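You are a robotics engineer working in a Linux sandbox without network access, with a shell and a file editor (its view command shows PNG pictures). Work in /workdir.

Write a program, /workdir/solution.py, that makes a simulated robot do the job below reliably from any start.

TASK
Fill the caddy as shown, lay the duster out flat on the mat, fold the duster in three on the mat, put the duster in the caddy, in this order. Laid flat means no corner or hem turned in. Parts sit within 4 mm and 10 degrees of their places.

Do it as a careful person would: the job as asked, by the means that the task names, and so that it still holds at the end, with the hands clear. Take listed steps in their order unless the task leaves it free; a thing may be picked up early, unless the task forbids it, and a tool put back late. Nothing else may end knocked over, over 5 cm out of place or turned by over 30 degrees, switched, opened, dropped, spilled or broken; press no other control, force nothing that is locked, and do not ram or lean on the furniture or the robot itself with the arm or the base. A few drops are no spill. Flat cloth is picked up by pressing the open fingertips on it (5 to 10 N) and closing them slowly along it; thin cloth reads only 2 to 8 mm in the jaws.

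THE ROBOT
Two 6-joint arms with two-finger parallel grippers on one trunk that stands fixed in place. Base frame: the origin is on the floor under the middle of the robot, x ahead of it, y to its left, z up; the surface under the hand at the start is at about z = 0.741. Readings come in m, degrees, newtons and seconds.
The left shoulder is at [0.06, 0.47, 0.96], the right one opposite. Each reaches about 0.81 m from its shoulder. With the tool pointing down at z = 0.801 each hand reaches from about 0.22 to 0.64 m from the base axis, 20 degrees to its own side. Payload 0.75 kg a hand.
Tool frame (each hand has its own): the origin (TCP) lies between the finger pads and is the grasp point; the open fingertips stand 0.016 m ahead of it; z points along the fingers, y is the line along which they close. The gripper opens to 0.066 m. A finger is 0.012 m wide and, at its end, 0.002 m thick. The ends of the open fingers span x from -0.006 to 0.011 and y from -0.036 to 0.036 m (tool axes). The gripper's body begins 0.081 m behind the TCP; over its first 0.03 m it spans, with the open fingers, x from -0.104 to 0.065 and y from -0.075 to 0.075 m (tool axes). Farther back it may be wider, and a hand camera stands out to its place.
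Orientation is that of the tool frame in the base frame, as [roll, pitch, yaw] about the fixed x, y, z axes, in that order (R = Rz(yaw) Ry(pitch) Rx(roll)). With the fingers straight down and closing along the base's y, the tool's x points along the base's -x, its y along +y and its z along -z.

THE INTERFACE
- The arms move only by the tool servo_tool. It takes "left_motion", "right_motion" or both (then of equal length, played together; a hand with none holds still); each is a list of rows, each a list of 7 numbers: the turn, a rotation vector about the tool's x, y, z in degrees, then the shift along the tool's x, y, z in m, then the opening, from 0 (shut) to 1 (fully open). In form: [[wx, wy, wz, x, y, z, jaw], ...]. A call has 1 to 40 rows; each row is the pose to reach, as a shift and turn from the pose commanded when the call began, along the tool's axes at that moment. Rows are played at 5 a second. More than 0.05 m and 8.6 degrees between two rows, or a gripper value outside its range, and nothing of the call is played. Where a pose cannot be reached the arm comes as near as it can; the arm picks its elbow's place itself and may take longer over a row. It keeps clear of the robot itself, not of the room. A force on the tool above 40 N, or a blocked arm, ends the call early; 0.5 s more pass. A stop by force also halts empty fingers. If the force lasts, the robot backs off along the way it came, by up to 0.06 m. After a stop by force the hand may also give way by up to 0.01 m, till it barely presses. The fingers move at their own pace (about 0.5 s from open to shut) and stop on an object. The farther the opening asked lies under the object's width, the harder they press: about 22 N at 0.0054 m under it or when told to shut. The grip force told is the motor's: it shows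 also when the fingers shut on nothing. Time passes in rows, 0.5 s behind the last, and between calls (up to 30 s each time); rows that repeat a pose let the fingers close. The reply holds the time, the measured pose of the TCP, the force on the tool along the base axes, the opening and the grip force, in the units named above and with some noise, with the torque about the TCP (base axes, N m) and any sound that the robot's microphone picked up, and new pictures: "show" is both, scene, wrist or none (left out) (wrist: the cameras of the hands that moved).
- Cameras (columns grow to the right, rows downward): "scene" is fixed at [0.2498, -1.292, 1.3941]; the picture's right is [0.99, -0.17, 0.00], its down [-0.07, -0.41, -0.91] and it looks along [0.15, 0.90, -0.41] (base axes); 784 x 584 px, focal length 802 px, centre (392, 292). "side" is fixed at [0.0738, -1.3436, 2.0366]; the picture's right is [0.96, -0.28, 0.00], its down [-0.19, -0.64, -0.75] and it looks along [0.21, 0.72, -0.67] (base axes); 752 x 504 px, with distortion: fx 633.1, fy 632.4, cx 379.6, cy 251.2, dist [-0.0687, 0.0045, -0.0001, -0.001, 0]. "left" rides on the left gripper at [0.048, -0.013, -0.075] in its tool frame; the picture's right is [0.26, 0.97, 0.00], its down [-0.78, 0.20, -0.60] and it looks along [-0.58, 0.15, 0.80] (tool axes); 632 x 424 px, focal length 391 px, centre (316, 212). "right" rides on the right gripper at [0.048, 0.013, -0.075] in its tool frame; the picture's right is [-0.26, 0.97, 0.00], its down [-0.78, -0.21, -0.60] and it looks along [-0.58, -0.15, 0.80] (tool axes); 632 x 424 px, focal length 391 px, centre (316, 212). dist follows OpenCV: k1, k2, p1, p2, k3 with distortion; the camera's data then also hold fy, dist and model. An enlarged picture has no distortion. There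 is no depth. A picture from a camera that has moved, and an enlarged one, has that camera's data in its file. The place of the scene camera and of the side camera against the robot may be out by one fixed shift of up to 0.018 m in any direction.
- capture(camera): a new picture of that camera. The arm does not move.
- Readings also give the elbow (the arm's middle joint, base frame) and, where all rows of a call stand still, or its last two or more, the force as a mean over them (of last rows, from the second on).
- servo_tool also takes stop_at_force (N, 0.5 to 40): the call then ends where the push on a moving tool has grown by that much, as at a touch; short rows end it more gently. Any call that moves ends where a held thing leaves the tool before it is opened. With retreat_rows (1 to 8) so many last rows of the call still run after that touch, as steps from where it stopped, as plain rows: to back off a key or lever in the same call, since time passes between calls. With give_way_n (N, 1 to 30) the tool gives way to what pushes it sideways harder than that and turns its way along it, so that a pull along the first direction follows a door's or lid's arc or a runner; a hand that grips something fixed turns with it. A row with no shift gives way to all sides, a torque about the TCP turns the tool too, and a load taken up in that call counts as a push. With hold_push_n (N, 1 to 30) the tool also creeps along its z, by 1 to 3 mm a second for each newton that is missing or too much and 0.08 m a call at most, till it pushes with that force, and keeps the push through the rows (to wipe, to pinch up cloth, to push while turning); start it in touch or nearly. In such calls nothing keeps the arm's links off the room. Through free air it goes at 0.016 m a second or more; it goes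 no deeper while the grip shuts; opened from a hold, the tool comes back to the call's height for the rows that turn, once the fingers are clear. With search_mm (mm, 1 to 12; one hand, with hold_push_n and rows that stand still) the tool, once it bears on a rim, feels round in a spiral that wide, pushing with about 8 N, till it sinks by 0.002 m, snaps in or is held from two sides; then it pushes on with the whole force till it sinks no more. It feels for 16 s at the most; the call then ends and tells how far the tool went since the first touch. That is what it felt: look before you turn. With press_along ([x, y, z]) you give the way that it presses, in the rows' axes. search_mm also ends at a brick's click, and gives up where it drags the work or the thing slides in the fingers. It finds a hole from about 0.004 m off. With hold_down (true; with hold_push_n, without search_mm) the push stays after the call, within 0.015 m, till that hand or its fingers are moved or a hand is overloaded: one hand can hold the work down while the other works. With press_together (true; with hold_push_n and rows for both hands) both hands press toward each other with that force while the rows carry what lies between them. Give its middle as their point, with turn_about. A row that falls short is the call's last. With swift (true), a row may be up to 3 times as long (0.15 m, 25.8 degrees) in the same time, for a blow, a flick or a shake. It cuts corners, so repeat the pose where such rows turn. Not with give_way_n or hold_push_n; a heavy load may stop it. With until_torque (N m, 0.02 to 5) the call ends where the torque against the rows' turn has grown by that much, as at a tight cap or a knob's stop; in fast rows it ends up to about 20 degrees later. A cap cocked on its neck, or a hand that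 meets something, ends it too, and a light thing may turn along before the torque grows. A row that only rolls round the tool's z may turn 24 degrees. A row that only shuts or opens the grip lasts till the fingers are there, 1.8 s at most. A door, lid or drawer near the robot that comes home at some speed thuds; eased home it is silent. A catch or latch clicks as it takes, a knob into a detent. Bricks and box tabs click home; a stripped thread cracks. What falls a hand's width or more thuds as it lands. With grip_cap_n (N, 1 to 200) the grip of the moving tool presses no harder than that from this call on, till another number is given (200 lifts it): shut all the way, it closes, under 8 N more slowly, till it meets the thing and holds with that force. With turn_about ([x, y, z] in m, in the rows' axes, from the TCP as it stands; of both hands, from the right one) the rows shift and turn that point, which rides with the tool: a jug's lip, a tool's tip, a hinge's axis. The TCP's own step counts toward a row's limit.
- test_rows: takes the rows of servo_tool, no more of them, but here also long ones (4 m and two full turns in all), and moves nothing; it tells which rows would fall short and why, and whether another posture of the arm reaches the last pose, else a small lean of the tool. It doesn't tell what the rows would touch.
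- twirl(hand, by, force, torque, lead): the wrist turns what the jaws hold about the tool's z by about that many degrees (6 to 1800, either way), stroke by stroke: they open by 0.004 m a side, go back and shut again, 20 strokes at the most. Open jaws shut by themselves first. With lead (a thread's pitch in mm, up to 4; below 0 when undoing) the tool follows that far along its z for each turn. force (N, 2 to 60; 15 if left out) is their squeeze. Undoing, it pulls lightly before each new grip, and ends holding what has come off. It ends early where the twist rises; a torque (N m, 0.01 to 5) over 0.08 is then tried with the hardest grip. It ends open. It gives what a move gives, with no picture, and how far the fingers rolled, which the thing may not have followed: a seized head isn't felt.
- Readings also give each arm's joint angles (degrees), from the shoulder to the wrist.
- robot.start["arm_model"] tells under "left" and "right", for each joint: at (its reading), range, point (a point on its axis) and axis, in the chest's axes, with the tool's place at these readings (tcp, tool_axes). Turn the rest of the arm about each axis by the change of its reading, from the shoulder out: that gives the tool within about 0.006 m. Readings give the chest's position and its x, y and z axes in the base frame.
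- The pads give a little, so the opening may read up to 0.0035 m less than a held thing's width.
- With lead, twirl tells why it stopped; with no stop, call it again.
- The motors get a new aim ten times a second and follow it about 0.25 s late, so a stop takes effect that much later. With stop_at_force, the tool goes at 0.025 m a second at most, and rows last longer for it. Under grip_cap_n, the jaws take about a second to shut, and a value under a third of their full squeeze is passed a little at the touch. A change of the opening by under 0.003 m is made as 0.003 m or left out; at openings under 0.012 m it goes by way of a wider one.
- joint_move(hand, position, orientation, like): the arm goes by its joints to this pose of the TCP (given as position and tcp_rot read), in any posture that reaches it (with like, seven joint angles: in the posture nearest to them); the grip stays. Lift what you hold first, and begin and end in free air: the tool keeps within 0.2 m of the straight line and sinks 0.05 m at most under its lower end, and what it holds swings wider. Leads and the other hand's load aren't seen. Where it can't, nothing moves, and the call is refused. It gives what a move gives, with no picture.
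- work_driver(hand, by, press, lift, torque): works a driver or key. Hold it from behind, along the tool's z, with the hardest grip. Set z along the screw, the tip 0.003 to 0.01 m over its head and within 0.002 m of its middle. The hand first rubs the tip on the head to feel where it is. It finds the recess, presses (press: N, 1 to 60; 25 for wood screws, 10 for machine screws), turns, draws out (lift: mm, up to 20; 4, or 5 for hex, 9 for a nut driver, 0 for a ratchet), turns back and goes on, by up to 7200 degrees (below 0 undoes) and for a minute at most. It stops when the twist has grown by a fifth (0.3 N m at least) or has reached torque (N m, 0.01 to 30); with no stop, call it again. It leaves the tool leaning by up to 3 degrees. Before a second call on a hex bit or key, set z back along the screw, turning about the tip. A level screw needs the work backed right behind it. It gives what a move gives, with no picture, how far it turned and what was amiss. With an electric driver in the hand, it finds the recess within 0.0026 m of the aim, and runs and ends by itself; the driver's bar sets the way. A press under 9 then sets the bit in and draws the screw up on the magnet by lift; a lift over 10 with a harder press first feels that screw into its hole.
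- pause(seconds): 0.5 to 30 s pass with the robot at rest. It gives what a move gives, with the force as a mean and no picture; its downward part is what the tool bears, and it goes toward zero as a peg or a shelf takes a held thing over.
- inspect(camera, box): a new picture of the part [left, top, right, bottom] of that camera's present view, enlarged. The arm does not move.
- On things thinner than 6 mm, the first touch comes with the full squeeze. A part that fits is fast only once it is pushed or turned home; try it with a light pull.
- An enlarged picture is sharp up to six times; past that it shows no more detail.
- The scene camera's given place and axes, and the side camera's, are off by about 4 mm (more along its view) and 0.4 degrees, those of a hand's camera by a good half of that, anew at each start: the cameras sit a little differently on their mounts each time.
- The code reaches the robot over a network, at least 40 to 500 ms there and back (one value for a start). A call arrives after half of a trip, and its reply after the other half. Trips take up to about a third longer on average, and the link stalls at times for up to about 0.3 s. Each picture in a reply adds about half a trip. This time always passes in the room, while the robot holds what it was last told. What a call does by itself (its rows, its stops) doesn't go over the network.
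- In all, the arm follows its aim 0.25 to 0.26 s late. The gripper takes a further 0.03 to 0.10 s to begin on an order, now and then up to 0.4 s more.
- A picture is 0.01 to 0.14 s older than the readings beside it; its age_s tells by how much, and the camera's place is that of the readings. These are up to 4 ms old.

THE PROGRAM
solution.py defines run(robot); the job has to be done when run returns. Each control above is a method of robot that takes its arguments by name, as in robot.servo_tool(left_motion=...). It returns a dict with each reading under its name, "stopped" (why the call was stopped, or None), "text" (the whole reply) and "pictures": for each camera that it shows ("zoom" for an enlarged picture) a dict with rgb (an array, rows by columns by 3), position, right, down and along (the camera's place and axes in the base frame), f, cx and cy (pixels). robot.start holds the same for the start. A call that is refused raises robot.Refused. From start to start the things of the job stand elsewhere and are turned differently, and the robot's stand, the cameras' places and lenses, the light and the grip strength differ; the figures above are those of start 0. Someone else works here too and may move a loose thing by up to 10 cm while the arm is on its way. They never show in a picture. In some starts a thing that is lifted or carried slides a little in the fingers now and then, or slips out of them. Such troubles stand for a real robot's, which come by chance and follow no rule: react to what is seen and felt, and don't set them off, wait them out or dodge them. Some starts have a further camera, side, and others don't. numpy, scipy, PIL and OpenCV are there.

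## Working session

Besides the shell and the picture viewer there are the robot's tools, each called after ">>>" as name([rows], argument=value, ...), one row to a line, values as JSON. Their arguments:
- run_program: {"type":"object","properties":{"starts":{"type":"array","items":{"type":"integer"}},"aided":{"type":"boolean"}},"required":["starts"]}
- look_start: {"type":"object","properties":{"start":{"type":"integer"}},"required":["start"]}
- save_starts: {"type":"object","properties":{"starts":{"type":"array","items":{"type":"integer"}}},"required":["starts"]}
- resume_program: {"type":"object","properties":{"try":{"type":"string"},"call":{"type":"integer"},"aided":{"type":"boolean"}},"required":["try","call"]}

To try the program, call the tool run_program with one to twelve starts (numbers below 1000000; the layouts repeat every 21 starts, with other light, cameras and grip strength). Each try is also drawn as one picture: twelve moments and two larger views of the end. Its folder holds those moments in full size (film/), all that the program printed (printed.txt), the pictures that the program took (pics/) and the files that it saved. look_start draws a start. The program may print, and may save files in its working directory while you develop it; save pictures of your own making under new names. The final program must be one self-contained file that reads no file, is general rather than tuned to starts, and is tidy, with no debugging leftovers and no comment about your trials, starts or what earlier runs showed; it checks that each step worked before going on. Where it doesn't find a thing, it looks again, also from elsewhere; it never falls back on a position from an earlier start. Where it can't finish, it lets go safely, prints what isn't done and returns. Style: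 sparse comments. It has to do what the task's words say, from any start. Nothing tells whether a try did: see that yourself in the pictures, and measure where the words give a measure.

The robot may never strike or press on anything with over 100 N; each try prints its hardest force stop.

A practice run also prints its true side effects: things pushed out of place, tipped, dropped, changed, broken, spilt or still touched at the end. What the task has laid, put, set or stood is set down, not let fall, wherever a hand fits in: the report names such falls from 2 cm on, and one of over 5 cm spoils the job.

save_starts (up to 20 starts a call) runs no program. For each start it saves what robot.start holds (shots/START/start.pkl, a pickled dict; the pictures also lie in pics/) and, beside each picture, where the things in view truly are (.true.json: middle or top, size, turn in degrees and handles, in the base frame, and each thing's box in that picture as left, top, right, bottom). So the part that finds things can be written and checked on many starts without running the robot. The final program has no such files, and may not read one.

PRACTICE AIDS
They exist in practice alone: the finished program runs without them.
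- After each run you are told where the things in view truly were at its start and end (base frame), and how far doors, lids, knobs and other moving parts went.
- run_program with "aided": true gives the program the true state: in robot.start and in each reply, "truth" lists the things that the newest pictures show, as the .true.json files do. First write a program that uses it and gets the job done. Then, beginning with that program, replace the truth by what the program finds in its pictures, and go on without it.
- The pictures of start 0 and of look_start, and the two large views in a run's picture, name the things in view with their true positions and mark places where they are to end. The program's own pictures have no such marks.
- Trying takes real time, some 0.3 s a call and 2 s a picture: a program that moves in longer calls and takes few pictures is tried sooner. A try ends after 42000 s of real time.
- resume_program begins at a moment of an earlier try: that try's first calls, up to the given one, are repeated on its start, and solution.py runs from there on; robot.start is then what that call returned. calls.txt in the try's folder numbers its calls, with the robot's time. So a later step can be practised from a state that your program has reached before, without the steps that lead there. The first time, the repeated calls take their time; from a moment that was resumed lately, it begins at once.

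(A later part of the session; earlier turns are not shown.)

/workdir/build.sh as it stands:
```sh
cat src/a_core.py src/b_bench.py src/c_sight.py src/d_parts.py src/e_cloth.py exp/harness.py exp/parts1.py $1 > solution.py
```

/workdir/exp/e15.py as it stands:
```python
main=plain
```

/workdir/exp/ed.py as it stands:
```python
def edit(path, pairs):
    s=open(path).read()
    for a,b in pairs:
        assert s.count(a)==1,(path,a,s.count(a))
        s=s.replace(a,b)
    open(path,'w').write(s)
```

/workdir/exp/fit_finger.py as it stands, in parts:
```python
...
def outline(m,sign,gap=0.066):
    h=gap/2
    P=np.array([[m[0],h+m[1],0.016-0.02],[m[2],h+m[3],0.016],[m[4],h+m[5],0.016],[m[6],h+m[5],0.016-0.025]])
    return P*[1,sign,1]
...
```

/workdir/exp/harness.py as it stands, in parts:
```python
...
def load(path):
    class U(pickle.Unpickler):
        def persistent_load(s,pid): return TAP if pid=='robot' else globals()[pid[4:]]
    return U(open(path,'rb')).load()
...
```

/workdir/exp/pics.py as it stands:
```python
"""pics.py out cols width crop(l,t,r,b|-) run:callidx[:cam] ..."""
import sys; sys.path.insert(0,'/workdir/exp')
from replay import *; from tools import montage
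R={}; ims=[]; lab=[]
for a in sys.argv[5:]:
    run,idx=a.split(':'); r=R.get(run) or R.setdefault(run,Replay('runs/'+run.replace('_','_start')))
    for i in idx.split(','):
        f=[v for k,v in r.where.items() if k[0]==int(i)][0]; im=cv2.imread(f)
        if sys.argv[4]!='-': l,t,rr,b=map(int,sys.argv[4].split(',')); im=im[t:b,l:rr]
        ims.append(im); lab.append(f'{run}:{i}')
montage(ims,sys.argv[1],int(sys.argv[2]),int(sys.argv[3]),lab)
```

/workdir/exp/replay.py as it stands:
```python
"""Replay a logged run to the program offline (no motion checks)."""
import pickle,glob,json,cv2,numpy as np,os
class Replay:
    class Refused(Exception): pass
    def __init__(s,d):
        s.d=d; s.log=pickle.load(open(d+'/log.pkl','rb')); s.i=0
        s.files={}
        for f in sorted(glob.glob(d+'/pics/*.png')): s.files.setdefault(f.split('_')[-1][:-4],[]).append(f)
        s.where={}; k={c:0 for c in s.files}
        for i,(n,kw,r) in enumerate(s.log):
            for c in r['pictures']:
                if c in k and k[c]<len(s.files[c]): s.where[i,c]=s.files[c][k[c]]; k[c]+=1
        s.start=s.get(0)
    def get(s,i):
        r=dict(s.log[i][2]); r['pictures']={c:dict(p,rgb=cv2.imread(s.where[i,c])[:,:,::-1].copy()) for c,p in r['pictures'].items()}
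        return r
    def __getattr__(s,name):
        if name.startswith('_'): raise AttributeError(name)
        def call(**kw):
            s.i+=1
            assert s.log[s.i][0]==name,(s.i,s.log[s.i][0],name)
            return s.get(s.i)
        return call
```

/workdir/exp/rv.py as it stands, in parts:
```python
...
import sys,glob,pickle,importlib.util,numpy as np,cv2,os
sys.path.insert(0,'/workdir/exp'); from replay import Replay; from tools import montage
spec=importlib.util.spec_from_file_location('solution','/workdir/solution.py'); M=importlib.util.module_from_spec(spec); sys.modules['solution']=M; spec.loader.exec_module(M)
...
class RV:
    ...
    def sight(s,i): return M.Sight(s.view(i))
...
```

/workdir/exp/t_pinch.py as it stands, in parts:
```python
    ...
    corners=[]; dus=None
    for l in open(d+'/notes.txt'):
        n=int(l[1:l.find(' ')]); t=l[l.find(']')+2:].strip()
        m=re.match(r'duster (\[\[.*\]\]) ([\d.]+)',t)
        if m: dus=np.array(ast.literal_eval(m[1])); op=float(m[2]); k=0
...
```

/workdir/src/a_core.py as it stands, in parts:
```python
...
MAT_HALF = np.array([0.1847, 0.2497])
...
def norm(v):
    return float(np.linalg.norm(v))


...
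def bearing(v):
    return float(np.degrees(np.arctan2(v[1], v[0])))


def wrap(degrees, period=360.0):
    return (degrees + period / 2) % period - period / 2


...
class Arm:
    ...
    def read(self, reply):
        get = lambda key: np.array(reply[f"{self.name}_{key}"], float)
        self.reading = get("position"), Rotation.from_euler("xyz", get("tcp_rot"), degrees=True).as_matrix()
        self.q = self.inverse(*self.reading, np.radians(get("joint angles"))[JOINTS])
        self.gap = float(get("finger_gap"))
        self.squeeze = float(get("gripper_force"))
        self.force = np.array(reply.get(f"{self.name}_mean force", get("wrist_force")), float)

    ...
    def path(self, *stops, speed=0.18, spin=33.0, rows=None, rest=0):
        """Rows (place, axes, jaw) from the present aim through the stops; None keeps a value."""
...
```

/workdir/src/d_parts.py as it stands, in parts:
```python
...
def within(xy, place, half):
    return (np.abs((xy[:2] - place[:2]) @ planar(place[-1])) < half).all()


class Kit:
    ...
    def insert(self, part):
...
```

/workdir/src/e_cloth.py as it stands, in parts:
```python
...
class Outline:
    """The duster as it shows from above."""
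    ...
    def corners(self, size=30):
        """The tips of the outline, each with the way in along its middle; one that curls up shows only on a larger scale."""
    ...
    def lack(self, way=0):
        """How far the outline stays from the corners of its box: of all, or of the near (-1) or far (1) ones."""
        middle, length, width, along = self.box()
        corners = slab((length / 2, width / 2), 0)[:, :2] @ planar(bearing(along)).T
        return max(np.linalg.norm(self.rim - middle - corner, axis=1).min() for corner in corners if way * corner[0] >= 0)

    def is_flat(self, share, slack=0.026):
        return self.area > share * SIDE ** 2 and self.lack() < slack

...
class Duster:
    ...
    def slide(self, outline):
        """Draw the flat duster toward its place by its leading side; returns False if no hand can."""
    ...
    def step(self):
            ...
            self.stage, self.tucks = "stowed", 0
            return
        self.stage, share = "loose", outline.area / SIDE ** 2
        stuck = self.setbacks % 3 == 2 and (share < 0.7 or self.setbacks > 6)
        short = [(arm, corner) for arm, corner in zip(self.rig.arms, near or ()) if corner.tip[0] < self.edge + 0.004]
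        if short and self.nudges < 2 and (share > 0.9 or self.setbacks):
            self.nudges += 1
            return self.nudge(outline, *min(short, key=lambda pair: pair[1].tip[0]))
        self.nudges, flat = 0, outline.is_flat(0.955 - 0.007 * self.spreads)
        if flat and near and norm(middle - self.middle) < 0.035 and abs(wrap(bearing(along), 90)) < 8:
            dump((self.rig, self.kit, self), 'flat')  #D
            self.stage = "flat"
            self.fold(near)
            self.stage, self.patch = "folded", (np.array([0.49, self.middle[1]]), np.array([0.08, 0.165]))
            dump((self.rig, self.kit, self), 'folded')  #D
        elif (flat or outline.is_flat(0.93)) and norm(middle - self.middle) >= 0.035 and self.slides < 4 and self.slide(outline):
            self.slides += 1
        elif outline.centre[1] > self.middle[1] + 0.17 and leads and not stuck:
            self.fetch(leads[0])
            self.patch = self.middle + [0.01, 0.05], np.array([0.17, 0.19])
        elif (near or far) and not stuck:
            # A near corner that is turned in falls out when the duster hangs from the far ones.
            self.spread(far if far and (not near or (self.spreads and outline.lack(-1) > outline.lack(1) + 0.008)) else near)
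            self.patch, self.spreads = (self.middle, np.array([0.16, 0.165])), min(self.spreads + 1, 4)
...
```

View /tmp/m.png

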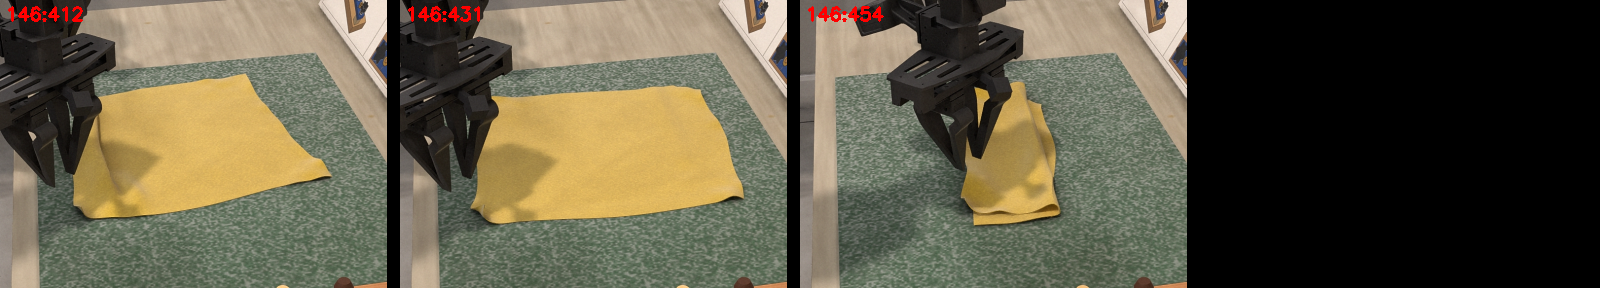

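```bash
cd /workdir && cat > exp/t_lack.py <<'EOF'
import sys,re,ast; sys.path.insert(0,'/workdir/exp')
from rv import *
for run in sys.argv[1:]:
  for d in sorted(glob.glob(f'runs/{run}_*')):
    r=RV(d[5:].replace('start','')); L=open(d+'/notes.txt').read().split('\n')
    for i,l in enumerate(L):
        m=re.match(r'\[(\d+) .*?\] see ([\d.]+)',l)
        if not m or float(m[2])<0.92: continue
        n=int(m[1]); t=re.search(r'duster (\[\[.*\]\]) ([\d.]+)',L[i+1]); c=np.array(ast.literal_eval(t[1]))
        if abs(c[:,1].mean())>0.07 or np.ptp(c[:,0])>0.32: continue
        o=M.Outline([r.sight(k) for k in (n-1,n) if r.R.log[k][0]=='capture'],c[:,:2].mean(0),(0.32,0.32))
        k=np.argsort(c[:,0]); far=c[k[2:]]; far=far[np.argsort(-far[:,1])]; near=c[k[:2]]; near=near[np.argsort(-near[:,1])]
        u=(far[0]-far[1])[:2]; w=np.linalg.norm(u); u/=w; v=np.array([-u[1],u[0]]); inw=np.array([-v-u,-v+u])/2**.5
        print(d[5:],n,t[2],m[2],'lack',round(o.lack(-1)*1e3),round(o.lack(1)*1e3),'far',round(w*1e3),'in',(((near[:,:2]-far[:,:2]-0.28*v)*inw).sum(1)*1e3).round(),'z',((near[:,2]-.744)*1e3).round(),[int(x.blunt) for x in o.corners()])
EOF
python exp/t_lack.py 020 022 2>&1 | tail -40
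```

```text
020_start127 63 0.99 0.976 lack 8 12 far 277 in [4. 6.] z [9. 8.] [0, 0, 0, 0]
020_start127 81 1.0 0.978 lack 8 11 far 279 in [6. 9.] z [ 7. 14.] [0, 0, 0, 0]
020_start127 100 1.0 0.994 lack 9 11 far 279 in [-4.  5.] z [ 3. 10.] [0, 0, 0, 0]
020_start128 63 0.99 0.969 lack 8 10 far 278 in [4. 4.] z [7. 7.] [0, 0, 0, 0]
020_start128 79 1.0 0.977 lack 13 11 far 279 in [-2.  7.] z [ 3. 11.] [0, 0, 0, 0]
020_start128 97 1.0 0.98 lack 10 11 far 279 in [2. 6.] z [ 6. 10.] [0, 0, 0, 0]
020_start129 52 0.98 0.954 lack 13 11 far 279 in [1. 9.] z [6. 9.] [0, 0, 0, 0]
020_start129 68 1.0 0.965 lack 11 11 far 280 in [7. 7.] z [9. 9.] [0, 0, 0, 0]
020_start129 86 1.0 0.974 lack 13 11 far 280 in [4. 6.] z [10.  8.] [0, 0, 0, 0]
020_start132 54 0.99 0.954 lack 6 10 far 277 in [6. 1.] z [5. 7.] [0, 0, 0, 0]
020_start132 70 1.0 0.967 lack 7 11 far 278 in [2. 3.] z [2. 8.] [0, 0, 0, 0]
020_start132 97 1.0 0.97 lack 7 10 far 278 in [5. 4.] z [5. 8.] [0, 0, 0, 0]
022_start141 294 1.0 0.974 lack 14 12 far 278 in [-3.  5.] z [ 4. 10.] [0, 0, 0, 0]
022_start142 282 1.0 0.973 lack 9 11 far 277 in [-1.  3.] z [4. 7.] [0, 0, 0, 0]
022_start143 302 1.0 0.987 lack 18 14 far 278 in [-2. 11.] z [ 2. 13.] [0, 0, 0, 1]
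022_start144 304 1.0 0.973 lack 20 11 far 281 in [24. -2.] z [0. 7.] [0, 0, 0, 1]
022_start145 279 1.0 0.996 lack 16 13 far 281 in [-5.  7.] z [ 4. 10.] [0, 0, 0, 0]
022_start148 307 1.0 0.955 lack 10 10 far 277 in [9. 4.] z [9. 8.] [0, 0, 0, 0]
022_start149 301 1.0 0.969 lack 11 13 far 279 in [5. 5.] z [7. 9.] [0, 0, 0, 0]
022_start150 294 1.0 0.972 lack 8 9 far 277 in [0. 1.] z [4. 8.] [0, 0, 0, 0]
```

```bash
cd /workdir && python - <<'EOF'
import sys; sys.path.insert(0,'exp')
from ed import edit
edit('src/e_cloth.py',[
('''        self.nudges, flat = 0, outline.is_flat(0.955 - 0.007 * self.spreads)
        if flat and near and norm(middle - self.middle) < 0.035 and abs(wrap(bearing(along), 90)) < 8:
''','''        self.nudges, ease = 0, max(self.spreads - 1, 0)
        in_place = norm(middle - self.middle) < 0.035 and all(within(point, self.mat, MAT_HALF) for point in outline.rim[::5])
        if in_place and near and abs(wrap(bearing(along), 90)) < 8 and outline.is_flat(0.948 - 0.007 * ease, 0.0185 + 0.003 * ease):
'''),
('''        elif (flat or outline.is_flat(0.93)) and norm(middle - self.middle) >= 0.035 and self.slides < 4 and self.slide(outline):''',
'''        elif not in_place and outline.is_flat(0.92, 0.03) and self.slides < 5 and self.slide(outline):'''),
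('def is_flat(self, share, slack=0.026):','def is_flat(self, share, slack):'),
])
EOF
python - <<'EOF'
import pickle,numpy as np
log=pickle.load(open('/workdir/runs/022_start144/log.pkl','rb')); last=None
for i,(n,kw,r) in enumerate(log[:265]):
    for t in r.get('truth',[]):
        if t['name']=='duster' and 'own_corners' in t:
            c=np.array(t['own_corners'])
            if last is None or np.abs(c-last).max()>0.006: print(i,n,t['own_corners'],t['lies_open'])
            last=c
EOF
grep -nE "note|grasp|shut|down" runs/022_start144/notes.txt | cut -c1-140 | tail -14
```

```text
0 start [[0.444, 0.41, 0.742], [0.444, 0.143, 0.744], [0.724, 0.134, 0.749], [0.726, 0.415, 0.748]] 0.98
222 servo_tool [[0.439, 0.397, 0.741], [0.444, 0.143, 0.744], [0.724, 0.135, 0.75], [0.721, 0.416, 0.745]] 0.98
223 servo_tool [[0.432, 0.389, 0.741], [0.443, 0.149, 0.744], [0.724, 0.136, 0.749], [0.715, 0.417, 0.742]] 0.95
224 servo_tool [[0.298, 0.033, 0.764], [0.436, 0.066, 0.744], [0.637, 0.163, 0.744], [0.376, 0.261, 0.741]] 0.75
226 servo_tool [[0.304, 0.043, 0.743], [0.436, 0.066, 0.744], [0.637, 0.163, 0.744], [0.376, 0.261, 0.741]] 0.75
89:[181 t=239] note cork block [(0.65, ([0.346, 0.001, 0.743, 149. ]), 0)] ('TRUE', ([1., 2.]), 'z', 0, 0.743, 'tilt', 0, (0.0))
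90:[184 t=241] note cork block [(0.63, ([0.346, 0.001, 0.743, 149. ]), 0)] ('TRUE', ([1., 2.]), 'z', 0, 0.743, 'tilt', 0, (0.0))
91:[188 t=246] grasp right p [0.3463 0.0012 0.7753] err [-1.6 -3. -3.8] [-0.6 0.4 -0.1] F [2.4 6.7 1.5] gap 0.0581 0.0
92:[189 t=248] shut right p [0.3465 0.0016 0.7758] err [-1.4 -2.6 -3.3] [-0.5 0.4 -0.2] F [-4.4 -6.2 0.4] gap 0.043 28.6
102:[215 t=277] note beeswax tin [(0.52, ([0.448, 0.294, 0.74 , 180. ]), 0)] ('TRUE', ([2., 1.]), 'z', 0, 0.74, 'tilt', 0, '')
103:[217 t=279] note beeswax tin [(0.52, ([0.449, 0.295, 0.74 , 180. ]), 0)] ('TRUE', ([2., 1.]), 'z', 0, 0.74, 'tilt', 0, '')
104:[221 t=283] grasp left p [0.4521 0.2925 0.7752] err [0.4 -0.8 -0.8] [0.1 0.1 0. ] F [2. -0.7 -5. ] gap 0.06 0.0
105:[222 t=285] shut left p [0.4534 0.2921 0.7757] err [1.7 -1.2 -0.3] [-0.4 -0.3 -0.1] F [11.4 -5.6 -0.8] gap 0.0451 28.3
110:[227 t=292] down left p [0.3484 -0.0052 0.7784] err [2.9 -0.2 -0.2] [0.1 -0.7 -0.3] F [-3.2 5. 5.4] gap 0.0451 28.4
111:[233 t=302] note beeswax tin [(0.69, ([0.345, -0.002, 0.743, 180. ]), 0)] ('TRUE', ([1., -0.]), 'z', 0, 0.743, 'tilt', 3, '')
112:[236 t=304] note beeswax tin [(0.62, ([0.345, -0.001, 0.743, 180. ]), 0)] ('TRUE', ([1., -0.]), 'z', 0, 0.743, 'tilt', 3, '')
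113:[238 t=307] grasp right p [0.346 0.0016 0.7787] err [-0.8 0.1 -0.3] [0.1 -0. 0.3] F [2.6 4.6 4.5] gap 0.06 0.1
114:[239 t=309] shut right p [0.3457 0.0013 0.7766] err [-1.1 -0.2 -2.5] [-0.1 0.1 0. ] F [2.8 4.7 5.4] gap 0.0449 28.2
173:[339 t=484] down duster [[0.412, -0.408, 0.78], [0.392, -0.478, 0.765], [0.631, -0.504, 0.747], [0.633, -0.434, 0.751]] 0.36 0.782
```

```bash
cd /workdir && python exp/pics.py /tmp/m.png 3 520 - 022_144:215,217,226; python - <<'EOF'
import pickle,numpy as np,glob,re
for d in sorted(glob.glob('/workdir/runs/0*_*')):
    try: log=pickle.load(open(d+'/log.pkl','rb'))
    except: continue
    f=glob.glob(d+'/ck_filled*'); 
    if 'truth' not in log[0][2] or log[0][2].get('time',0)>1: continue
    txt=open(d+'/notes.txt').read()
    if txt.count('grasp')<8: continue
    m=re.search(r'\[(\d+) .*\] see ',txt); n=int(m[1]) if m else len(log)
    cs=[np.array(t['own_corners']) for l in log[:n] for t in l[2].get('truth',[]) if t['name']=='duster' and 'own_corners' in t]
    s=int(d.split('start')[1])
    if cs and (np.abs(cs[-1]-cs[0]).max()>0.012 or s%21==18): print(d[-12:],s%21,np.abs(cs[-1]-cs[0]).max().round(3))
EOF
```

```text
Traceback (most recent call last):
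  File "/workdir/exp/pics.py", line 8, in <module>
    f=[v for k,v in r.where.items() if k[0]==int(i)][0]; im=cv2.imread(f)
      ~~~~~~~~~~~~~~~~~~~~~~~~~~~~~~~~~~~~~~~~~~~~~~^^^
IndexError: list index out of range
Traceback (most recent call last):
  File "<stdin>", line 6, in <module>
KeyError: 2
```

View /tmp/m.png

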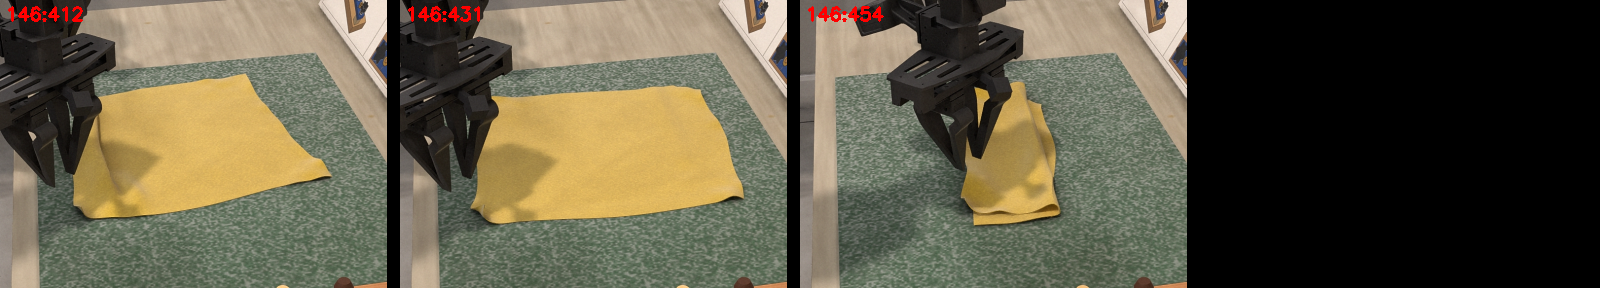

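```bash
cd /workdir && rm /tmp/m.png; python exp/pics.py /tmp/m.png 2 632 - 022_144:215,217; python - <<'EOF'
import pickle,numpy as np,glob,re
for d in sorted(glob.glob('/workdir/runs/0*_*')):
  try:
    log=pickle.load(open(d+'/log.pkl','rb'))
    if 'truth' not in log[0][2] or log[0][2].get('time',0)>1: continue
    txt=open(d+'/notes.txt').read()
    if txt.count('grasp')<8: continue
    m=re.search(r'\[(\d+) .*\] see ',txt); n=int(m[1]) if m else len(log)
    cs=[np.array(t['own_corners']) for l in log[:n] for t in l[2].get('truth',[]) if t['name']=='duster' and 'own_corners' in t]
    s=int(d.split('start')[1])
    if cs and (np.abs(cs[-1]-cs[0]).max()>0.012 or s%21==18): print(d[-12:],s%21,np.abs(cs[-1]-cs[0]).max().round(3))
  except Exception as e: pass
EOF
```

```text
/016_start39 18 0.004
019_start102 18 0.006
022_start144 18 0.37
```

View /tmp/m.png

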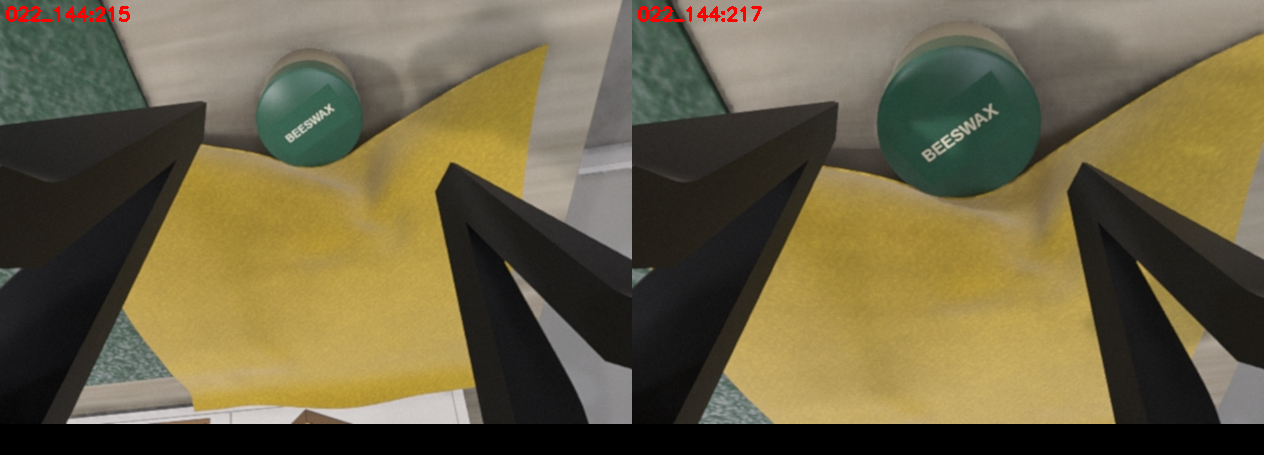

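```bash
cd /workdir && sh build.sh exp/e15.py && (timeout 560 python exp/mock.py runs/017_start46 2>&1 | tail -4)
```

```text
done
[393 t=585]  duster [[0.43, 0.59, 0.741], [0.438, 0.312, 0.744], [0.721, 0.32, 0.741], [0.71, 0.599, 0.741]] 1.0 0.744
[394 t=587] end
 calls 376 shots 76 sim 587 cpu 29
```

>>> run_program(starts=[168,172,173,175,176,179,180,182,185,186,187,169], aided=true)

```text
start 168: the program ran to its end; ended at 497 s after 343 calls; force stops 0; side effects: none; picture: runs/031_start168/film.png
truly, at the start (base frame, m): caddy middle [0.471, -0.412, 0.755], turned -93.0 degrees; beeswax tin middle [0.324, 0.375, 0.757], turned -14.0 degrees; cork rubbing block middle [0.424, 0.381, 0.758], turned 55.0 degrees; pale filler stick middle [0.43, 0.326, 0.765], turned -123.0 degrees; dark filler stick middle [0.293, 0.109, 0.765], turned 13.0 degrees; small oil bottle middle [0.322, 0.284, 0.781], turned -58.0 degrees; duster middle [0.59, 0.303, 0.742], its own corners [[0.45, 0.453, 0.74], [0.44, 0.173, 0.744], [0.722, 0.158, 0.741], [0.733, 0.436, 0.743]], 100% lying open; mat top [0.49, -0.035, 0.743], turned -90.0 degrees; caddy top [0.469, -0.444, 0.746], turned -93.0 degrees
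truly, at the end (base frame, m): caddy middle [0.466, -0.42, 0.755], turned -93.0 degrees; beeswax tin middle [0.35, -0.344, 0.771], turned -115.0 degrees; cork rubbing block middle [0.419, -0.348, 0.772], turned -93.0 degrees; pale filler stick middle [0.474, -0.352, 0.779], turned 168.0 degrees; dark filler stick middle [0.524, -0.354, 0.779], turned -48.0 degrees; small oil bottle middle [0.587, -0.358, 0.795], turned -141.0 degrees; duster middle [0.461, -0.435, 0.752], its own corners [[0.599, -0.457, 0.759], [0.35, -0.423, 0.769], [0.332, -0.48, 0.747], [0.606, -0.428, 0.747]], 33% lying open; mat top [0.49, -0.035, 0.743], turned -90.0 degrees; caddy top [0.465, -0.451, 0.746], turned -93.0 degrees; forked post middle [0.38, -0.611, 0.75], turned 0.0 degrees; model slat middle [0.548, -0.55, 0.745], turned 0.0 degrees; model leg middle [0.36, -0.717, 0.768], turned -93.0 degrees; crest rail middle [0.548, -0.606, 0.747], turned 0.0 degrees
done

start 172: the program ran to its end; ended at 498 s after 342 calls; force stops 0; side effects: none; picture: runs/031_start172/film.png
truly, at the start (base frame, m): caddy middle [0.515, -0.253, 0.755], turned -85.0 degrees; beeswax tin middle [0.365, 0.569, 0.757], turned -173.0 degrees; cork rubbing block middle [0.443, 0.508, 0.759], turned -127.0 degrees; pale filler stick middle [0.425, 0.432, 0.765], turned 39.0 degrees; dark filler stick middle [0.289, 0.3, 0.765], turned -56.0 degrees; small oil bottle middle [0.354, 0.451, 0.781], turned 31.0 degrees; duster middle [0.579, 0.453, 0.741], its own corners [[0.43, 0.59, 0.741], [0.438, 0.312, 0.744], [0.721, 0.32, 0.741], [0.71, 0.599, 0.741]], 100% lying open; mat top [0.49, 0.115, 0.743], turned -90.0 degrees; caddy top [0.518, -0.285, 0.746], turned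 -85.0 degrees
truly, at the end (base frame, m): caddy middle [0.507, -0.266, 0.755], turned -83.0 degrees; beeswax tin middle [0.379, -0.212, 0.771], turned 56.0 degrees; cork rubbing block middle [0.447, -0.204, 0.772], turned 95.0 degrees; pale filler stick middle [0.503, -0.198, 0.779], turned -69.0 degrees; dark filler stick middle [0.553, -0.192, 0.779], turned -128.0 degrees; small oil bottle middle [0.617, -0.185, 0.795], turned -74.0 degrees; duster middle [0.515, -0.278, 0.755], its own corners [[0.639, -0.234, 0.758], [0.383, -0.307, 0.769], [0.436, -0.337, 0.747], [0.646, -0.232, 0.763]], 36% lying open; mat top [0.49, 0.115, 0.743], turned -90.0 degrees; caddy top [0.511, -0.298, 0.746], turned -83.0 degrees; forked post middle [0.38, -0.461, 0.75], turned 0.0 degrees; model leg middle [0.36, -0.567, 0.768], turned -93.0 degrees; model slat middle [0.548, -0.4, 0.745], turned 0.0 degrees; model leg middle [0.368, -0.633, 0.768], turned -88.0 degrees; crest rail middle [0.548, -0.456, 0.747], turned 0.0 degrees; cherry plank middle [0.548, -0.51, 0.752], turned 0.0 degrees; dark plank middle [0.548, -0.553, 0.752], turned 0.0 degrees
the cork block is not where it was
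done

start 173: the program ran to its end; ended at 429 s after 316 calls; force stops 0; side effects: none; picture: runs/031_start173/film.png
truly, at the start (base frame, m): caddy middle [0.456, -0.353, 0.755], turned -90.0 degrees; beeswax tin middle [0.279, 0.394, 0.757], turned -93.0 degrees; cork rubbing block middle [0.391, 0.412, 0.758], turned -155.0 degrees; pale filler stick middle [0.342, 0.356, 0.765], turned -103.0 degrees; dark filler stick middle [0.369, 0.461, 0.765], turned 94.0 degrees; small oil bottle middle [0.395, 0.309, 0.781], turned 165.0 degrees; duster middle [0.539, 0.307, 0.743], its own corners [[0.41, 0.464, 0.741], [0.379, 0.205, 0.744], [0.656, 0.151, 0.741], [0.681, 0.429, 0.762]], 98% lying open; mat top [0.44, 0.015, 0.743], turned -90.0 degrees; caddy top [0.456, -0.385, 0.746], turned -90.0 degrees
truly, at the end (base frame, m): caddy middle [0.448, -0.362, 0.755], turned -89.0 degrees; beeswax tin middle [0.327, -0.295, 0.771], turned 168.0 degrees; cork rubbing block middle [0.395, -0.294, 0.772], turned 91.0 degrees; pale filler stick middle [0.451, -0.294, 0.779], turned 160.0 degrees; dark filler stick middle [0.501, -0.293, 0.779], turned 8.0 degrees; small oil bottle middle [0.565, -0.292, 0.795], turned 72.0 degrees; duster middle [0.438, -0.393, 0.752], its own corners [[0.577, -0.368, 0.753], [0.321, -0.349, 0.756], [0.321, -0.45, 0.747], [0.542, -0.37, 0.758]], 37% lying open; mat top [0.44, 0.015, 0.743], turned -90.0 degrees; caddy top [0.448, -0.394, 0.746], turned -89.0 degrees; forked post middle [0.33, -0.561, 0.75], turned 0.0 degrees; model slat middle [0.498, -0.5, 0.745], turned 0.0 degrees; crest rail middle [0.498, -0.556, 0.747], turned 0.0 degrees; model leg middle [0.31, -0.667, 0.768], turned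 -93.0 degrees; cherry plank middle [0.498, -0.61, 0.752], turned 0.0 degrees; dark plank middle [0.498, -0.653, 0.752], turned 0.0 degrees; model leg middle [0.318, -0.733, 0.768], turned -88.0 degrees
done

start 175: the program ran to its end; ended at 550 s after 351 calls; force stops 0; side effects: none; picture: runs/031_start175/film.png
truly, at the start (base frame, m): caddy middle [0.496, -0.408, 0.755], turned -93.0 degrees; beeswax tin middle [0.381, 0.387, 0.757], turned -91.0 degrees; cork rubbing block middle [0.36, 0.285, 0.758], turned 118.0 degrees; pale filler stick middle [0.292, 0.396, 0.765], turned -83.0 degrees; dark filler stick middle [0.29, 0.168, 0.765], turned 0.0 degrees; small oil bottle middle [0.432, 0.257, 0.781], turned 108.0 degrees; duster middle [0.586, 0.304, 0.741], its own corners [[0.438, 0.448, 0.741], [0.442, 0.167, 0.744], [0.724, 0.168, 0.749], [0.72, 0.446, 0.741]], 100% lying open; mat top [0.49, -0.035, 0.743], turned -90.0 degrees; caddy top [0.495, -0.44, 0.746], turned -93.0 degrees
truly, at the end (base frame, m): caddy middle [0.49, -0.416, 0.755], turned -91.0 degrees; beeswax tin middle [0.372, -0.345, 0.771], turned 163.0 degrees; cork rubbing block middle [0.439, -0.347, 0.772], turned -91.0 degrees; pale filler stick middle [0.496, -0.348, 0.779], turned 171.0 degrees; dark filler stick middle [0.546, -0.349, 0.779], turned -66.0 degrees; small oil bottle middle [0.61, -0.351, 0.795], turned 19.0 degrees; duster middle [0.492, -0.445, 0.749], its own corners [[0.632, -0.411, 0.761], [0.367, -0.397, 0.76], [0.348, -0.479, 0.748], [0.626, -0.495, 0.751]], 37% lying open; mat top [0.49, -0.035, 0.743], turned -90.0 degrees; caddy top [0.489, -0.448, 0.746], turned -91.0 degrees; forked post middle [0.38, -0.611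, 0.75], turned 0.0 degrees; model slat middle [0.548, -0.55, 0.745], turned 0.0 degrees; model leg middle [0.36, -0.717, 0.768], turned -93.0 degrees; crest rail middle [0.548, -0.606, 0.747], turned 0.0 degrees
the cork block is not where it was
done

start 176: the program ran to its end; ended at 596 s after 356 calls; force stops 0; side effects: none; picture: runs/031_start176/film.png
truly, at the start (base frame, m): caddy middle [0.505, -0.398, 0.755], turned -86.0 degrees; beeswax tin middle [0.38, 0.347, 0.757], turned 128.0 degrees; cork rubbing block middle [0.432, 0.261, 0.758], turned -134.0 degrees; pale filler stick middle [0.302, 0.279, 0.765], turned -65.0 degrees; dark filler stick middle [0.289, 0.338, 0.765], turned -124.0 degrees; small oil bottle middle [0.353, 0.263, 0.781], turned 6.0 degrees; duster middle [0.589, 0.292, 0.742], its own corners [[0.454, 0.447, 0.741], [0.434, 0.176, 0.744], [0.714, 0.142, 0.741], [0.734, 0.421, 0.746]], 100% lying open; mat top [0.49, -0.035, 0.743], turned -90.0 degrees; caddy top [0.508, -0.43, 0.746], turned -86.0 degrees
truly, at the end (base frame, m): caddy middle [0.503, -0.405, 0.755], turned -84.0 degrees; beeswax tin middle [0.377, -0.35, 0.771], turned 27.0 degrees; cork rubbing block middle [0.444, -0.343, 0.772], turned 96.0 degrees; pale filler stick middle [0.5, -0.337, 0.779], turned -139.0 degrees; dark filler stick middle [0.549, -0.332, 0.779], turned 153.0 degrees; small oil bottle middle [0.613, -0.325, 0.795], turned -72.0 degrees; duster middle [0.499, -0.431, 0.751], its own corners [[0.641, -0.377, 0.762], [0.374, -0.402, 0.755], [0.378, -0.491, 0.753], [0.594, -0.405, 0.748]], 37% lying open; mat top [0.49, -0.035, 0.743], turned -90.0 degrees; caddy top [0.506, -0.437, 0.746], turned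 -84.0 degrees; forked post middle [0.38, -0.611, 0.75], turned 0.0 degrees; model slat middle [0.548, -0.55, 0.745], turned 0.0 degrees; model leg middle [0.36, -0.717, 0.768], turned -93.0 degrees; crest rail middle [0.548, -0.606, 0.747], turned 0.0 degrees
the beeswax tin is not where it was
done

start 179: the program ran to its end; ended at 550 s after 354 calls; force stops 0; side effects: none; picture: runs/031_start179/film.png
truly, at the start (base frame, m): caddy middle [0.502, -0.408, 0.755], turned -84.0 degrees; beeswax tin middle [0.369, 0.271, 0.757], turned -166.0 degrees; cork rubbing block middle [0.418, 0.341, 0.758], turned -118.0 degrees; pale filler stick middle [0.445, 0.255, 0.765], turned 133.0 degrees; dark filler stick middle [0.359, 0.367, 0.765], turned 133.0 degrees; small oil bottle middle [0.299, 0.284, 0.781], turned 86.0 degrees; duster middle [0.592, 0.266, 0.742], its own corners [[0.438, 0.402, 0.741], [0.455, 0.122, 0.744], [0.729, 0.138, 0.758], [0.719, 0.413, 0.742]], 100% lying open; mat top [0.49, -0.035, 0.743], turned -90.0 degrees; caddy top [0.505, -0.439, 0.746], turned -84.0 degrees
truly, at the end (base frame, m): caddy middle [0.506, -0.415, 0.755], turned -82.0 degrees; beeswax tin middle [0.379, -0.364, 0.771], turned 116.0 degrees; cork rubbing block middle [0.446, -0.355, 0.772], turned 97.0 degrees; pale filler stick middle [0.502, -0.347, 0.779], turned 52.0 degrees; dark filler stick middle [0.551, -0.341, 0.779], turned 42.0 degrees; small oil bottle middle [0.615, -0.332, 0.795], turned 15.0 degrees; duster middle [0.519, -0.445, 0.75], its own corners [[0.652, -0.39, 0.764], [0.39, -0.42, 0.76], [0.387, -0.499, 0.747], [0.659, -0.463, 0.747]], 35% lying open; mat top [0.49, -0.035, 0.743], turned -90.0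 degrees; caddy top [0.511, -0.447, 0.746], turned -82.0 degrees; forked post middle [0.38, -0.611, 0.75], turned 0.0 degrees; model slat middle [0.548, -0.55, 0.745], turned 0.0 degrees; model leg middle [0.36, -0.717, 0.768], turned -93.0 degrees; crest rail middle [0.548, -0.606, 0.747], turned 0.0 degrees
the cork block is not where it was
done

start 180: the program ran to its end; ended at 618 s after 422 calls; force stops 1, the hardest at 40 N; side effects: none; picture: runs/031_start180/film.png
truly, at the start (base frame, m): caddy middle [0.506, -0.424, 0.755], turned -90.0 degrees; beeswax tin middle [0.355, 0.363, 0.757], turned 80.0 degrees; cork rubbing block middle [0.468, 0.261, 0.758], turned 168.0 degrees; pale filler stick middle [0.414, 0.259, 0.765], turned 51.0 degrees; dark filler stick middle [0.309, 0.265, 0.765], turned -168.0 degrees; small oil bottle middle [0.43, 0.333, 0.781], turned 8.0 degrees; duster middle [0.584, 0.328, 0.752], its own corners [[0.463, 0.431, 0.741], [0.512, 0.211, 0.746], [0.683, 0.261, 0.742], [0.676, 0.43, 0.742]], 51% lying open; mat top [0.49, -0.035, 0.743], turned -90.0 degrees; caddy top [0.506, -0.456, 0.746], turned -90.0 degrees
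truly, at the end (base frame, m): caddy middle [0.499, -0.433, 0.755], turned -88.0 degrees; beeswax tin middle [0.377, -0.369, 0.771], turned -9.0 degrees; cork rubbing block middle [0.445, -0.366, 0.772], turned 92.0 degrees; pale filler stick middle [0.5, -0.364, 0.779], turned 92.0 degrees; dark filler stick middle [0.55, -0.363, 0.779], turned 115.0 degrees; small oil bottle middle [0.615, -0.361, 0.795], turned -104.0 degrees; duster middle [0.515, -0.464, 0.752], its own corners [[0.636, -0.414, 0.762], [0.371, -0.423, 0.757], [0.439, -0.497, 0.747], [0.56, -0.462, 0.747]], 41% lying open; mat top [0.49, -0.035, 0.743], turned -90.0 degrees; caddy top [0.5, -0.465, 0.746], turned -88.0 degrees; forked post middle [0.38, -0.611, 0.75], turned 0.0 degrees; model slat middle [0.548, -0.55, 0.745], turned 0.0 degrees; model leg middle [0.36, -0.717, 0.768], turned -93.0 degrees; crest rail middle [0.548, -0.606, 0.747], turned 0.0 degrees
the pale stick is not where it was
the cork block is not where it was
the beeswax tin is not in the hand
done

start 182: the program ran to its end; ended at 476 s after 345 calls; force stops 0; side effects: none; picture: runs/031_start182/film.png
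truly, at the start (base frame, m): caddy middle [0.474, -0.299, 0.755], turned -87.0 degrees; beeswax tin middle [0.358, 0.489, 0.757], turned 173.0 degrees; cork rubbing block middle [0.342, 0.376, 0.758], turned 51.0 degrees; pale filler stick middle [0.287, 0.411, 0.765], turned 59.0 degrees; dark filler stick middle [0.409, 0.349, 0.765], turned 46.0 degrees; small oil bottle middle [0.467, 0.378, 0.782], turned 31.0 degrees; duster middle [0.58, 0.361, 0.742], its own corners [[0.425, 0.493, 0.741], [0.446, 0.22, 0.745], [0.727, 0.233, 0.744], [0.705, 0.508, 0.741]], 100% lying open; mat top [0.49, 0.065, 0.743], turned -90.0 degrees; caddy top [0.476, -0.331, 0.746], turned -87.0 degrees
truly, at the end (base frame, m): caddy middle [0.469, -0.307, 0.755], turned -84.0 degrees; beeswax tin middle [0.343, -0.252, 0.771], turned 58.0 degrees; cork rubbing block middle [0.411, -0.245, 0.772], turned -86.0 degrees; pale filler stick middle [0.467, -0.239, 0.779], turned -39.0 degrees; dark filler stick middle [0.516, -0.234, 0.779], turned -46.0 degrees; small oil bottle middle [0.58, -0.228, 0.795], turned -65.0 degrees; duster middle [0.489, -0.336, 0.751], its own corners [[0.609, -0.308, 0.751], [0.351, -0.317, 0.772], [0.446, -0.401, 0.747], [0.581, -0.304, 0.747]], 40% lying open; mat top [0.49, 0.065, 0.743], turned -90.0 degrees; caddy top [0.472, -0.339, 0.746], turned -84.0 degrees; forked post middle [0.38, -0.511, 0.75], turned 0.0 degrees; model leg middle [0.36, -0.617, 0.768], turned -93.0 degrees; model slat middle [0.548, -0.45, 0.745], turned 0.0 degrees; crest rail middle [0.548, -0.506, 0.747], turned 0.0 degrees; model leg middle [0.368, -0.683, 0.768], turned -88.0 degrees; cherry plank middle [0.548, -0.56, 0.752], turned 0.0 degrees; dark plank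 middle [0.548, -0.603, 0.752], turned 0.0 degrees
done

start 185: the program ran to its end; ended at 436 s after 320 calls; force stops 0; side effects: none; picture: runs/031_start185/film.png
truly, at the start (base frame, m): caddy middle [0.495, -0.401, 0.755], turned -89.0 degrees; beeswax tin middle [0.311, 0.356, 0.757], turned 91.0 degrees; cork rubbing block middle [0.38, 0.299, 0.758], turned -93.0 degrees; pale filler stick middle [0.296, 0.048, 0.765], turned 66.0 degrees; dark filler stick middle [0.388, 0.412, 0.765], turned -123.0 degrees; small oil bottle middle [0.438, 0.292, 0.781], turned 58.0 degrees; duster middle [0.589, 0.279, 0.742], its own corners [[0.438, 0.409, 0.741], [0.449, 0.142, 0.744], [0.726, 0.147, 0.754], [0.716, 0.425, 0.741]], 100% lying open; mat top [0.49, -0.035, 0.743], turned -90.0 degrees; caddy top [0.495, -0.433, 0.746], turned -89.0 degrees
truly, at the end (base frame, m): caddy middle [0.489, -0.414, 0.755], turned -86.0 degrees; beeswax tin middle [0.365, -0.355, 0.771], turned 2.0 degrees; cork rubbing block middle [0.432, -0.35, 0.772], turned 93.0 degrees; pale filler stick middle [0.489, -0.346, 0.779], turned 5.0 degrees; dark filler stick middle [0.539, -0.342, 0.779], turned 134.0 degrees; small oil bottle middle [0.602, -0.338, 0.795], turned -28.0 degrees; duster middle [0.486, -0.45, 0.751], its own corners [[0.634, -0.412, 0.751], [0.37, -0.411, 0.761], [0.354, -0.489, 0.747], [0.607, -0.474, 0.747]], 38% lying open; mat top [0.49, -0.035, 0.743], turned -90.0 degrees; caddy top [0.491, -0.446, 0.746], turned -86.0 degrees; forked post middle [0.38, -0.611, 0.75], turned 0.0 degrees; model slat middle [0.548, -0.55, 0.745], turned 0.0 degrees; model leg middle [0.36, -0.717, 0.768], turned -93.0 degrees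; crest rail middle [0.548, -0.606, 0.747], turned 0.0 degrees
done

start 186: the program ran to its end; ended at 475 s after 349 calls; force stops 0; side effects: none; picture: runs/031_start186/film.png
truly, at the start (base frame, m): caddy middle [0.507, -0.416, 0.755], turned -91.0 degrees; beeswax tin middle [0.449, 0.296, 0.757], turned 118.0 degrees; cork rubbing block middle [0.337, 0.372, 0.758], turned -78.0 degrees; pale filler stick middle [0.37, 0.242, 0.765], turned -157.0 degrees; dark filler stick middle [0.363, 0.296, 0.765], turned -167.0 degrees; small oil bottle middle [0.31, 0.281, 0.781], turned -166.0 degrees; duster middle [0.592, 0.274, 0.743], its own corners [[0.444, 0.41, 0.742], [0.444, 0.143, 0.744], [0.724, 0.134, 0.749], [0.726, 0.415, 0.748]], 98% lying open; mat top [0.49, -0.035, 0.743], turned -90.0 degrees; caddy top [0.507, -0.448, 0.746], turned -91.0 degrees
truly, at the end (base frame, m): caddy middle [0.5, -0.424, 0.755], turned -90.0 degrees; beeswax tin middle [0.38, -0.356, 0.771], turned 24.0 degrees; cork rubbing block middle [0.449, -0.356, 0.772], turned 89.0 degrees; pale filler stick middle [0.505, -0.356, 0.779], turned 119.0 degrees; dark filler stick middle [0.555, -0.356, 0.779], turned 105.0 degrees; small oil bottle middle [0.619, -0.356, 0.795], turned 99.0 degrees; duster middle [0.503, -0.455, 0.75], its own corners [[0.368, -0.42, 0.778], [0.361, -0.472, 0.75], [0.633, -0.484, 0.747], [0.626, -0.41, 0.751]], 36% lying open; mat top [0.49, -0.035, 0.743], turned -90.0 degrees; caddy top [0.5, -0.456, 0.746], turned -90.0 degrees; forked post middle [0.38, -0.611, 0.75], turned 0.0 degrees; model slat middle [0.548, -0.55, 0.745], turned 0.0 degrees; model leg middle [0.36, -0.717, 0.768], turned -93.0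 degrees; crest rail middle [0.548, -0.606, 0.747], turned 0.0 degrees
done

start 187: the program ran to its end; ended at 397 s after 309 calls; force stops 0; side effects: none; picture: runs/031_start187/film.png
truly, at the start (base frame, m): caddy middle [0.525, -0.418, 0.755], turned -90.0 degrees; beeswax tin middle [0.372, 0.385, 0.757], turned 88.0 degrees; cork rubbing block middle [0.409, 0.317, 0.758], turned 162.0 degrees; pale filler stick middle [0.292, 0.088, 0.765], turned -67.0 degrees; dark filler stick middle [0.307, 0.228, 0.765], turned 31.0 degrees; small oil bottle middle [0.351, 0.305, 0.781], turned 4.0 degrees; duster middle [0.579, 0.309, 0.741], its own corners [[0.44, 0.455, 0.74], [0.43, 0.176, 0.744], [0.714, 0.167, 0.741], [0.718, 0.447, 0.741]], 100% lying open; mat top [0.49, -0.035, 0.743], turned -90.0 degrees; caddy top [0.525, -0.45, 0.746], turned -90.0 degrees
truly, at the end (base frame, m): caddy middle [0.52, -0.421, 0.755], turned -89.0 degrees; beeswax tin middle [0.399, -0.354, 0.771], turned -13.0 degrees; cork rubbing block middle [0.467, -0.353, 0.772], turned 90.0 degrees; pale filler stick middle [0.524, -0.353, 0.779], turned -133.0 degrees; dark filler stick middle [0.574, -0.352, 0.779], turned -44.0 degrees; small oil bottle middle [0.638, -0.351, 0.795], turned -83.0 degrees; duster middle [0.523, -0.44, 0.752], its own corners [[0.658, -0.421, 0.764], [0.407, -0.419, 0.778], [0.423, -0.481, 0.747], [0.637, -0.442, 0.746]], 38% lying open; mat top [0.49, -0.035, 0.743], turned -90.0 degrees; caddy top [0.521, -0.453, 0.746], turned -89.0 degrees; forked post middle [0.38, -0.611, 0.75], turned 0.0 degrees; model slat middle [0.548, -0.55, 0.745], turned 0.0 degrees; model leg middle [0.36, -0.717, 0.768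], turned -93.0 degrees; crest rail middle [0.548, -0.606, 0.747], turned 0.0 degrees
done

start 169: the program ran to its end; ended at 520 s after 346 calls; force stops 0; side effects: none; picture: runs/031_start169/film.png
truly, at the start (base frame, m): caddy middle [0.428, -0.366, 0.755], turned -91.0 degrees; beeswax tin middle [0.372, 0.317, 0.757], turned -152.0 degrees; cork rubbing block middle [0.358, 0.399, 0.758], turned 89.0 degrees; pale filler stick middle [0.318, 0.439, 0.765], turned 110.0 degrees; dark filler stick middle [0.273, 0.319, 0.765], turned -7.0 degrees; small oil bottle middle [0.281, 0.382, 0.781], turned -141.0 degrees; duster middle [0.534, 0.378, 0.752], its own corners [[0.413, 0.481, 0.741], [0.462, 0.26, 0.746], [0.633, 0.311, 0.742], [0.626, 0.48, 0.742]], 51% lying open; mat top [0.44, 0.015, 0.743], turned -90.0 degrees; caddy top [0.428, -0.398, 0.746], turned -91.0 degrees
truly, at the end (base frame, m): caddy middle [0.413, -0.378, 0.755], turned -90.0 degrees; beeswax tin middle [0.293, -0.309, 0.771], turned 114.0 degrees; cork rubbing block middle [0.361, -0.31, 0.772], turned -91.0 degrees; pale filler stick middle [0.417, -0.31, 0.779], turned -5.0 degrees; dark filler stick middle [0.467, -0.311, 0.779], turned -94.0 degrees; small oil bottle middle [0.531, -0.31, 0.795], turned 120.0 degrees; duster middle [0.402, -0.408, 0.75], its own corners [[0.559, -0.385, 0.751], [0.29, -0.365, 0.771], [0.256, -0.435, 0.761], [0.524, -0.444, 0.747]], 37% lying open; mat top [0.44, 0.015, 0.743], turned -90.0 degrees; caddy top [0.413, -0.41, 0.746], turned -90.0 degrees; forked post middle [0.33, -0.561, 0.75], turned 0.0 degrees; model slat middle [0.498, -0.5, 0.745], turned 0.0 degrees; crest rail middle [0.498,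 -0.556, 0.747], turned 0.0 degrees; model leg middle [0.31, -0.667, 0.768], turned -93.0 degrees; cherry plank middle [0.498, -0.61, 0.752], turned 0.0 degrees; dark plank middle [0.498, -0.653, 0.752], turned 0.0 degrees; model leg middle [0.318, -0.733, 0.768], turned -88.0 degrees
done
```

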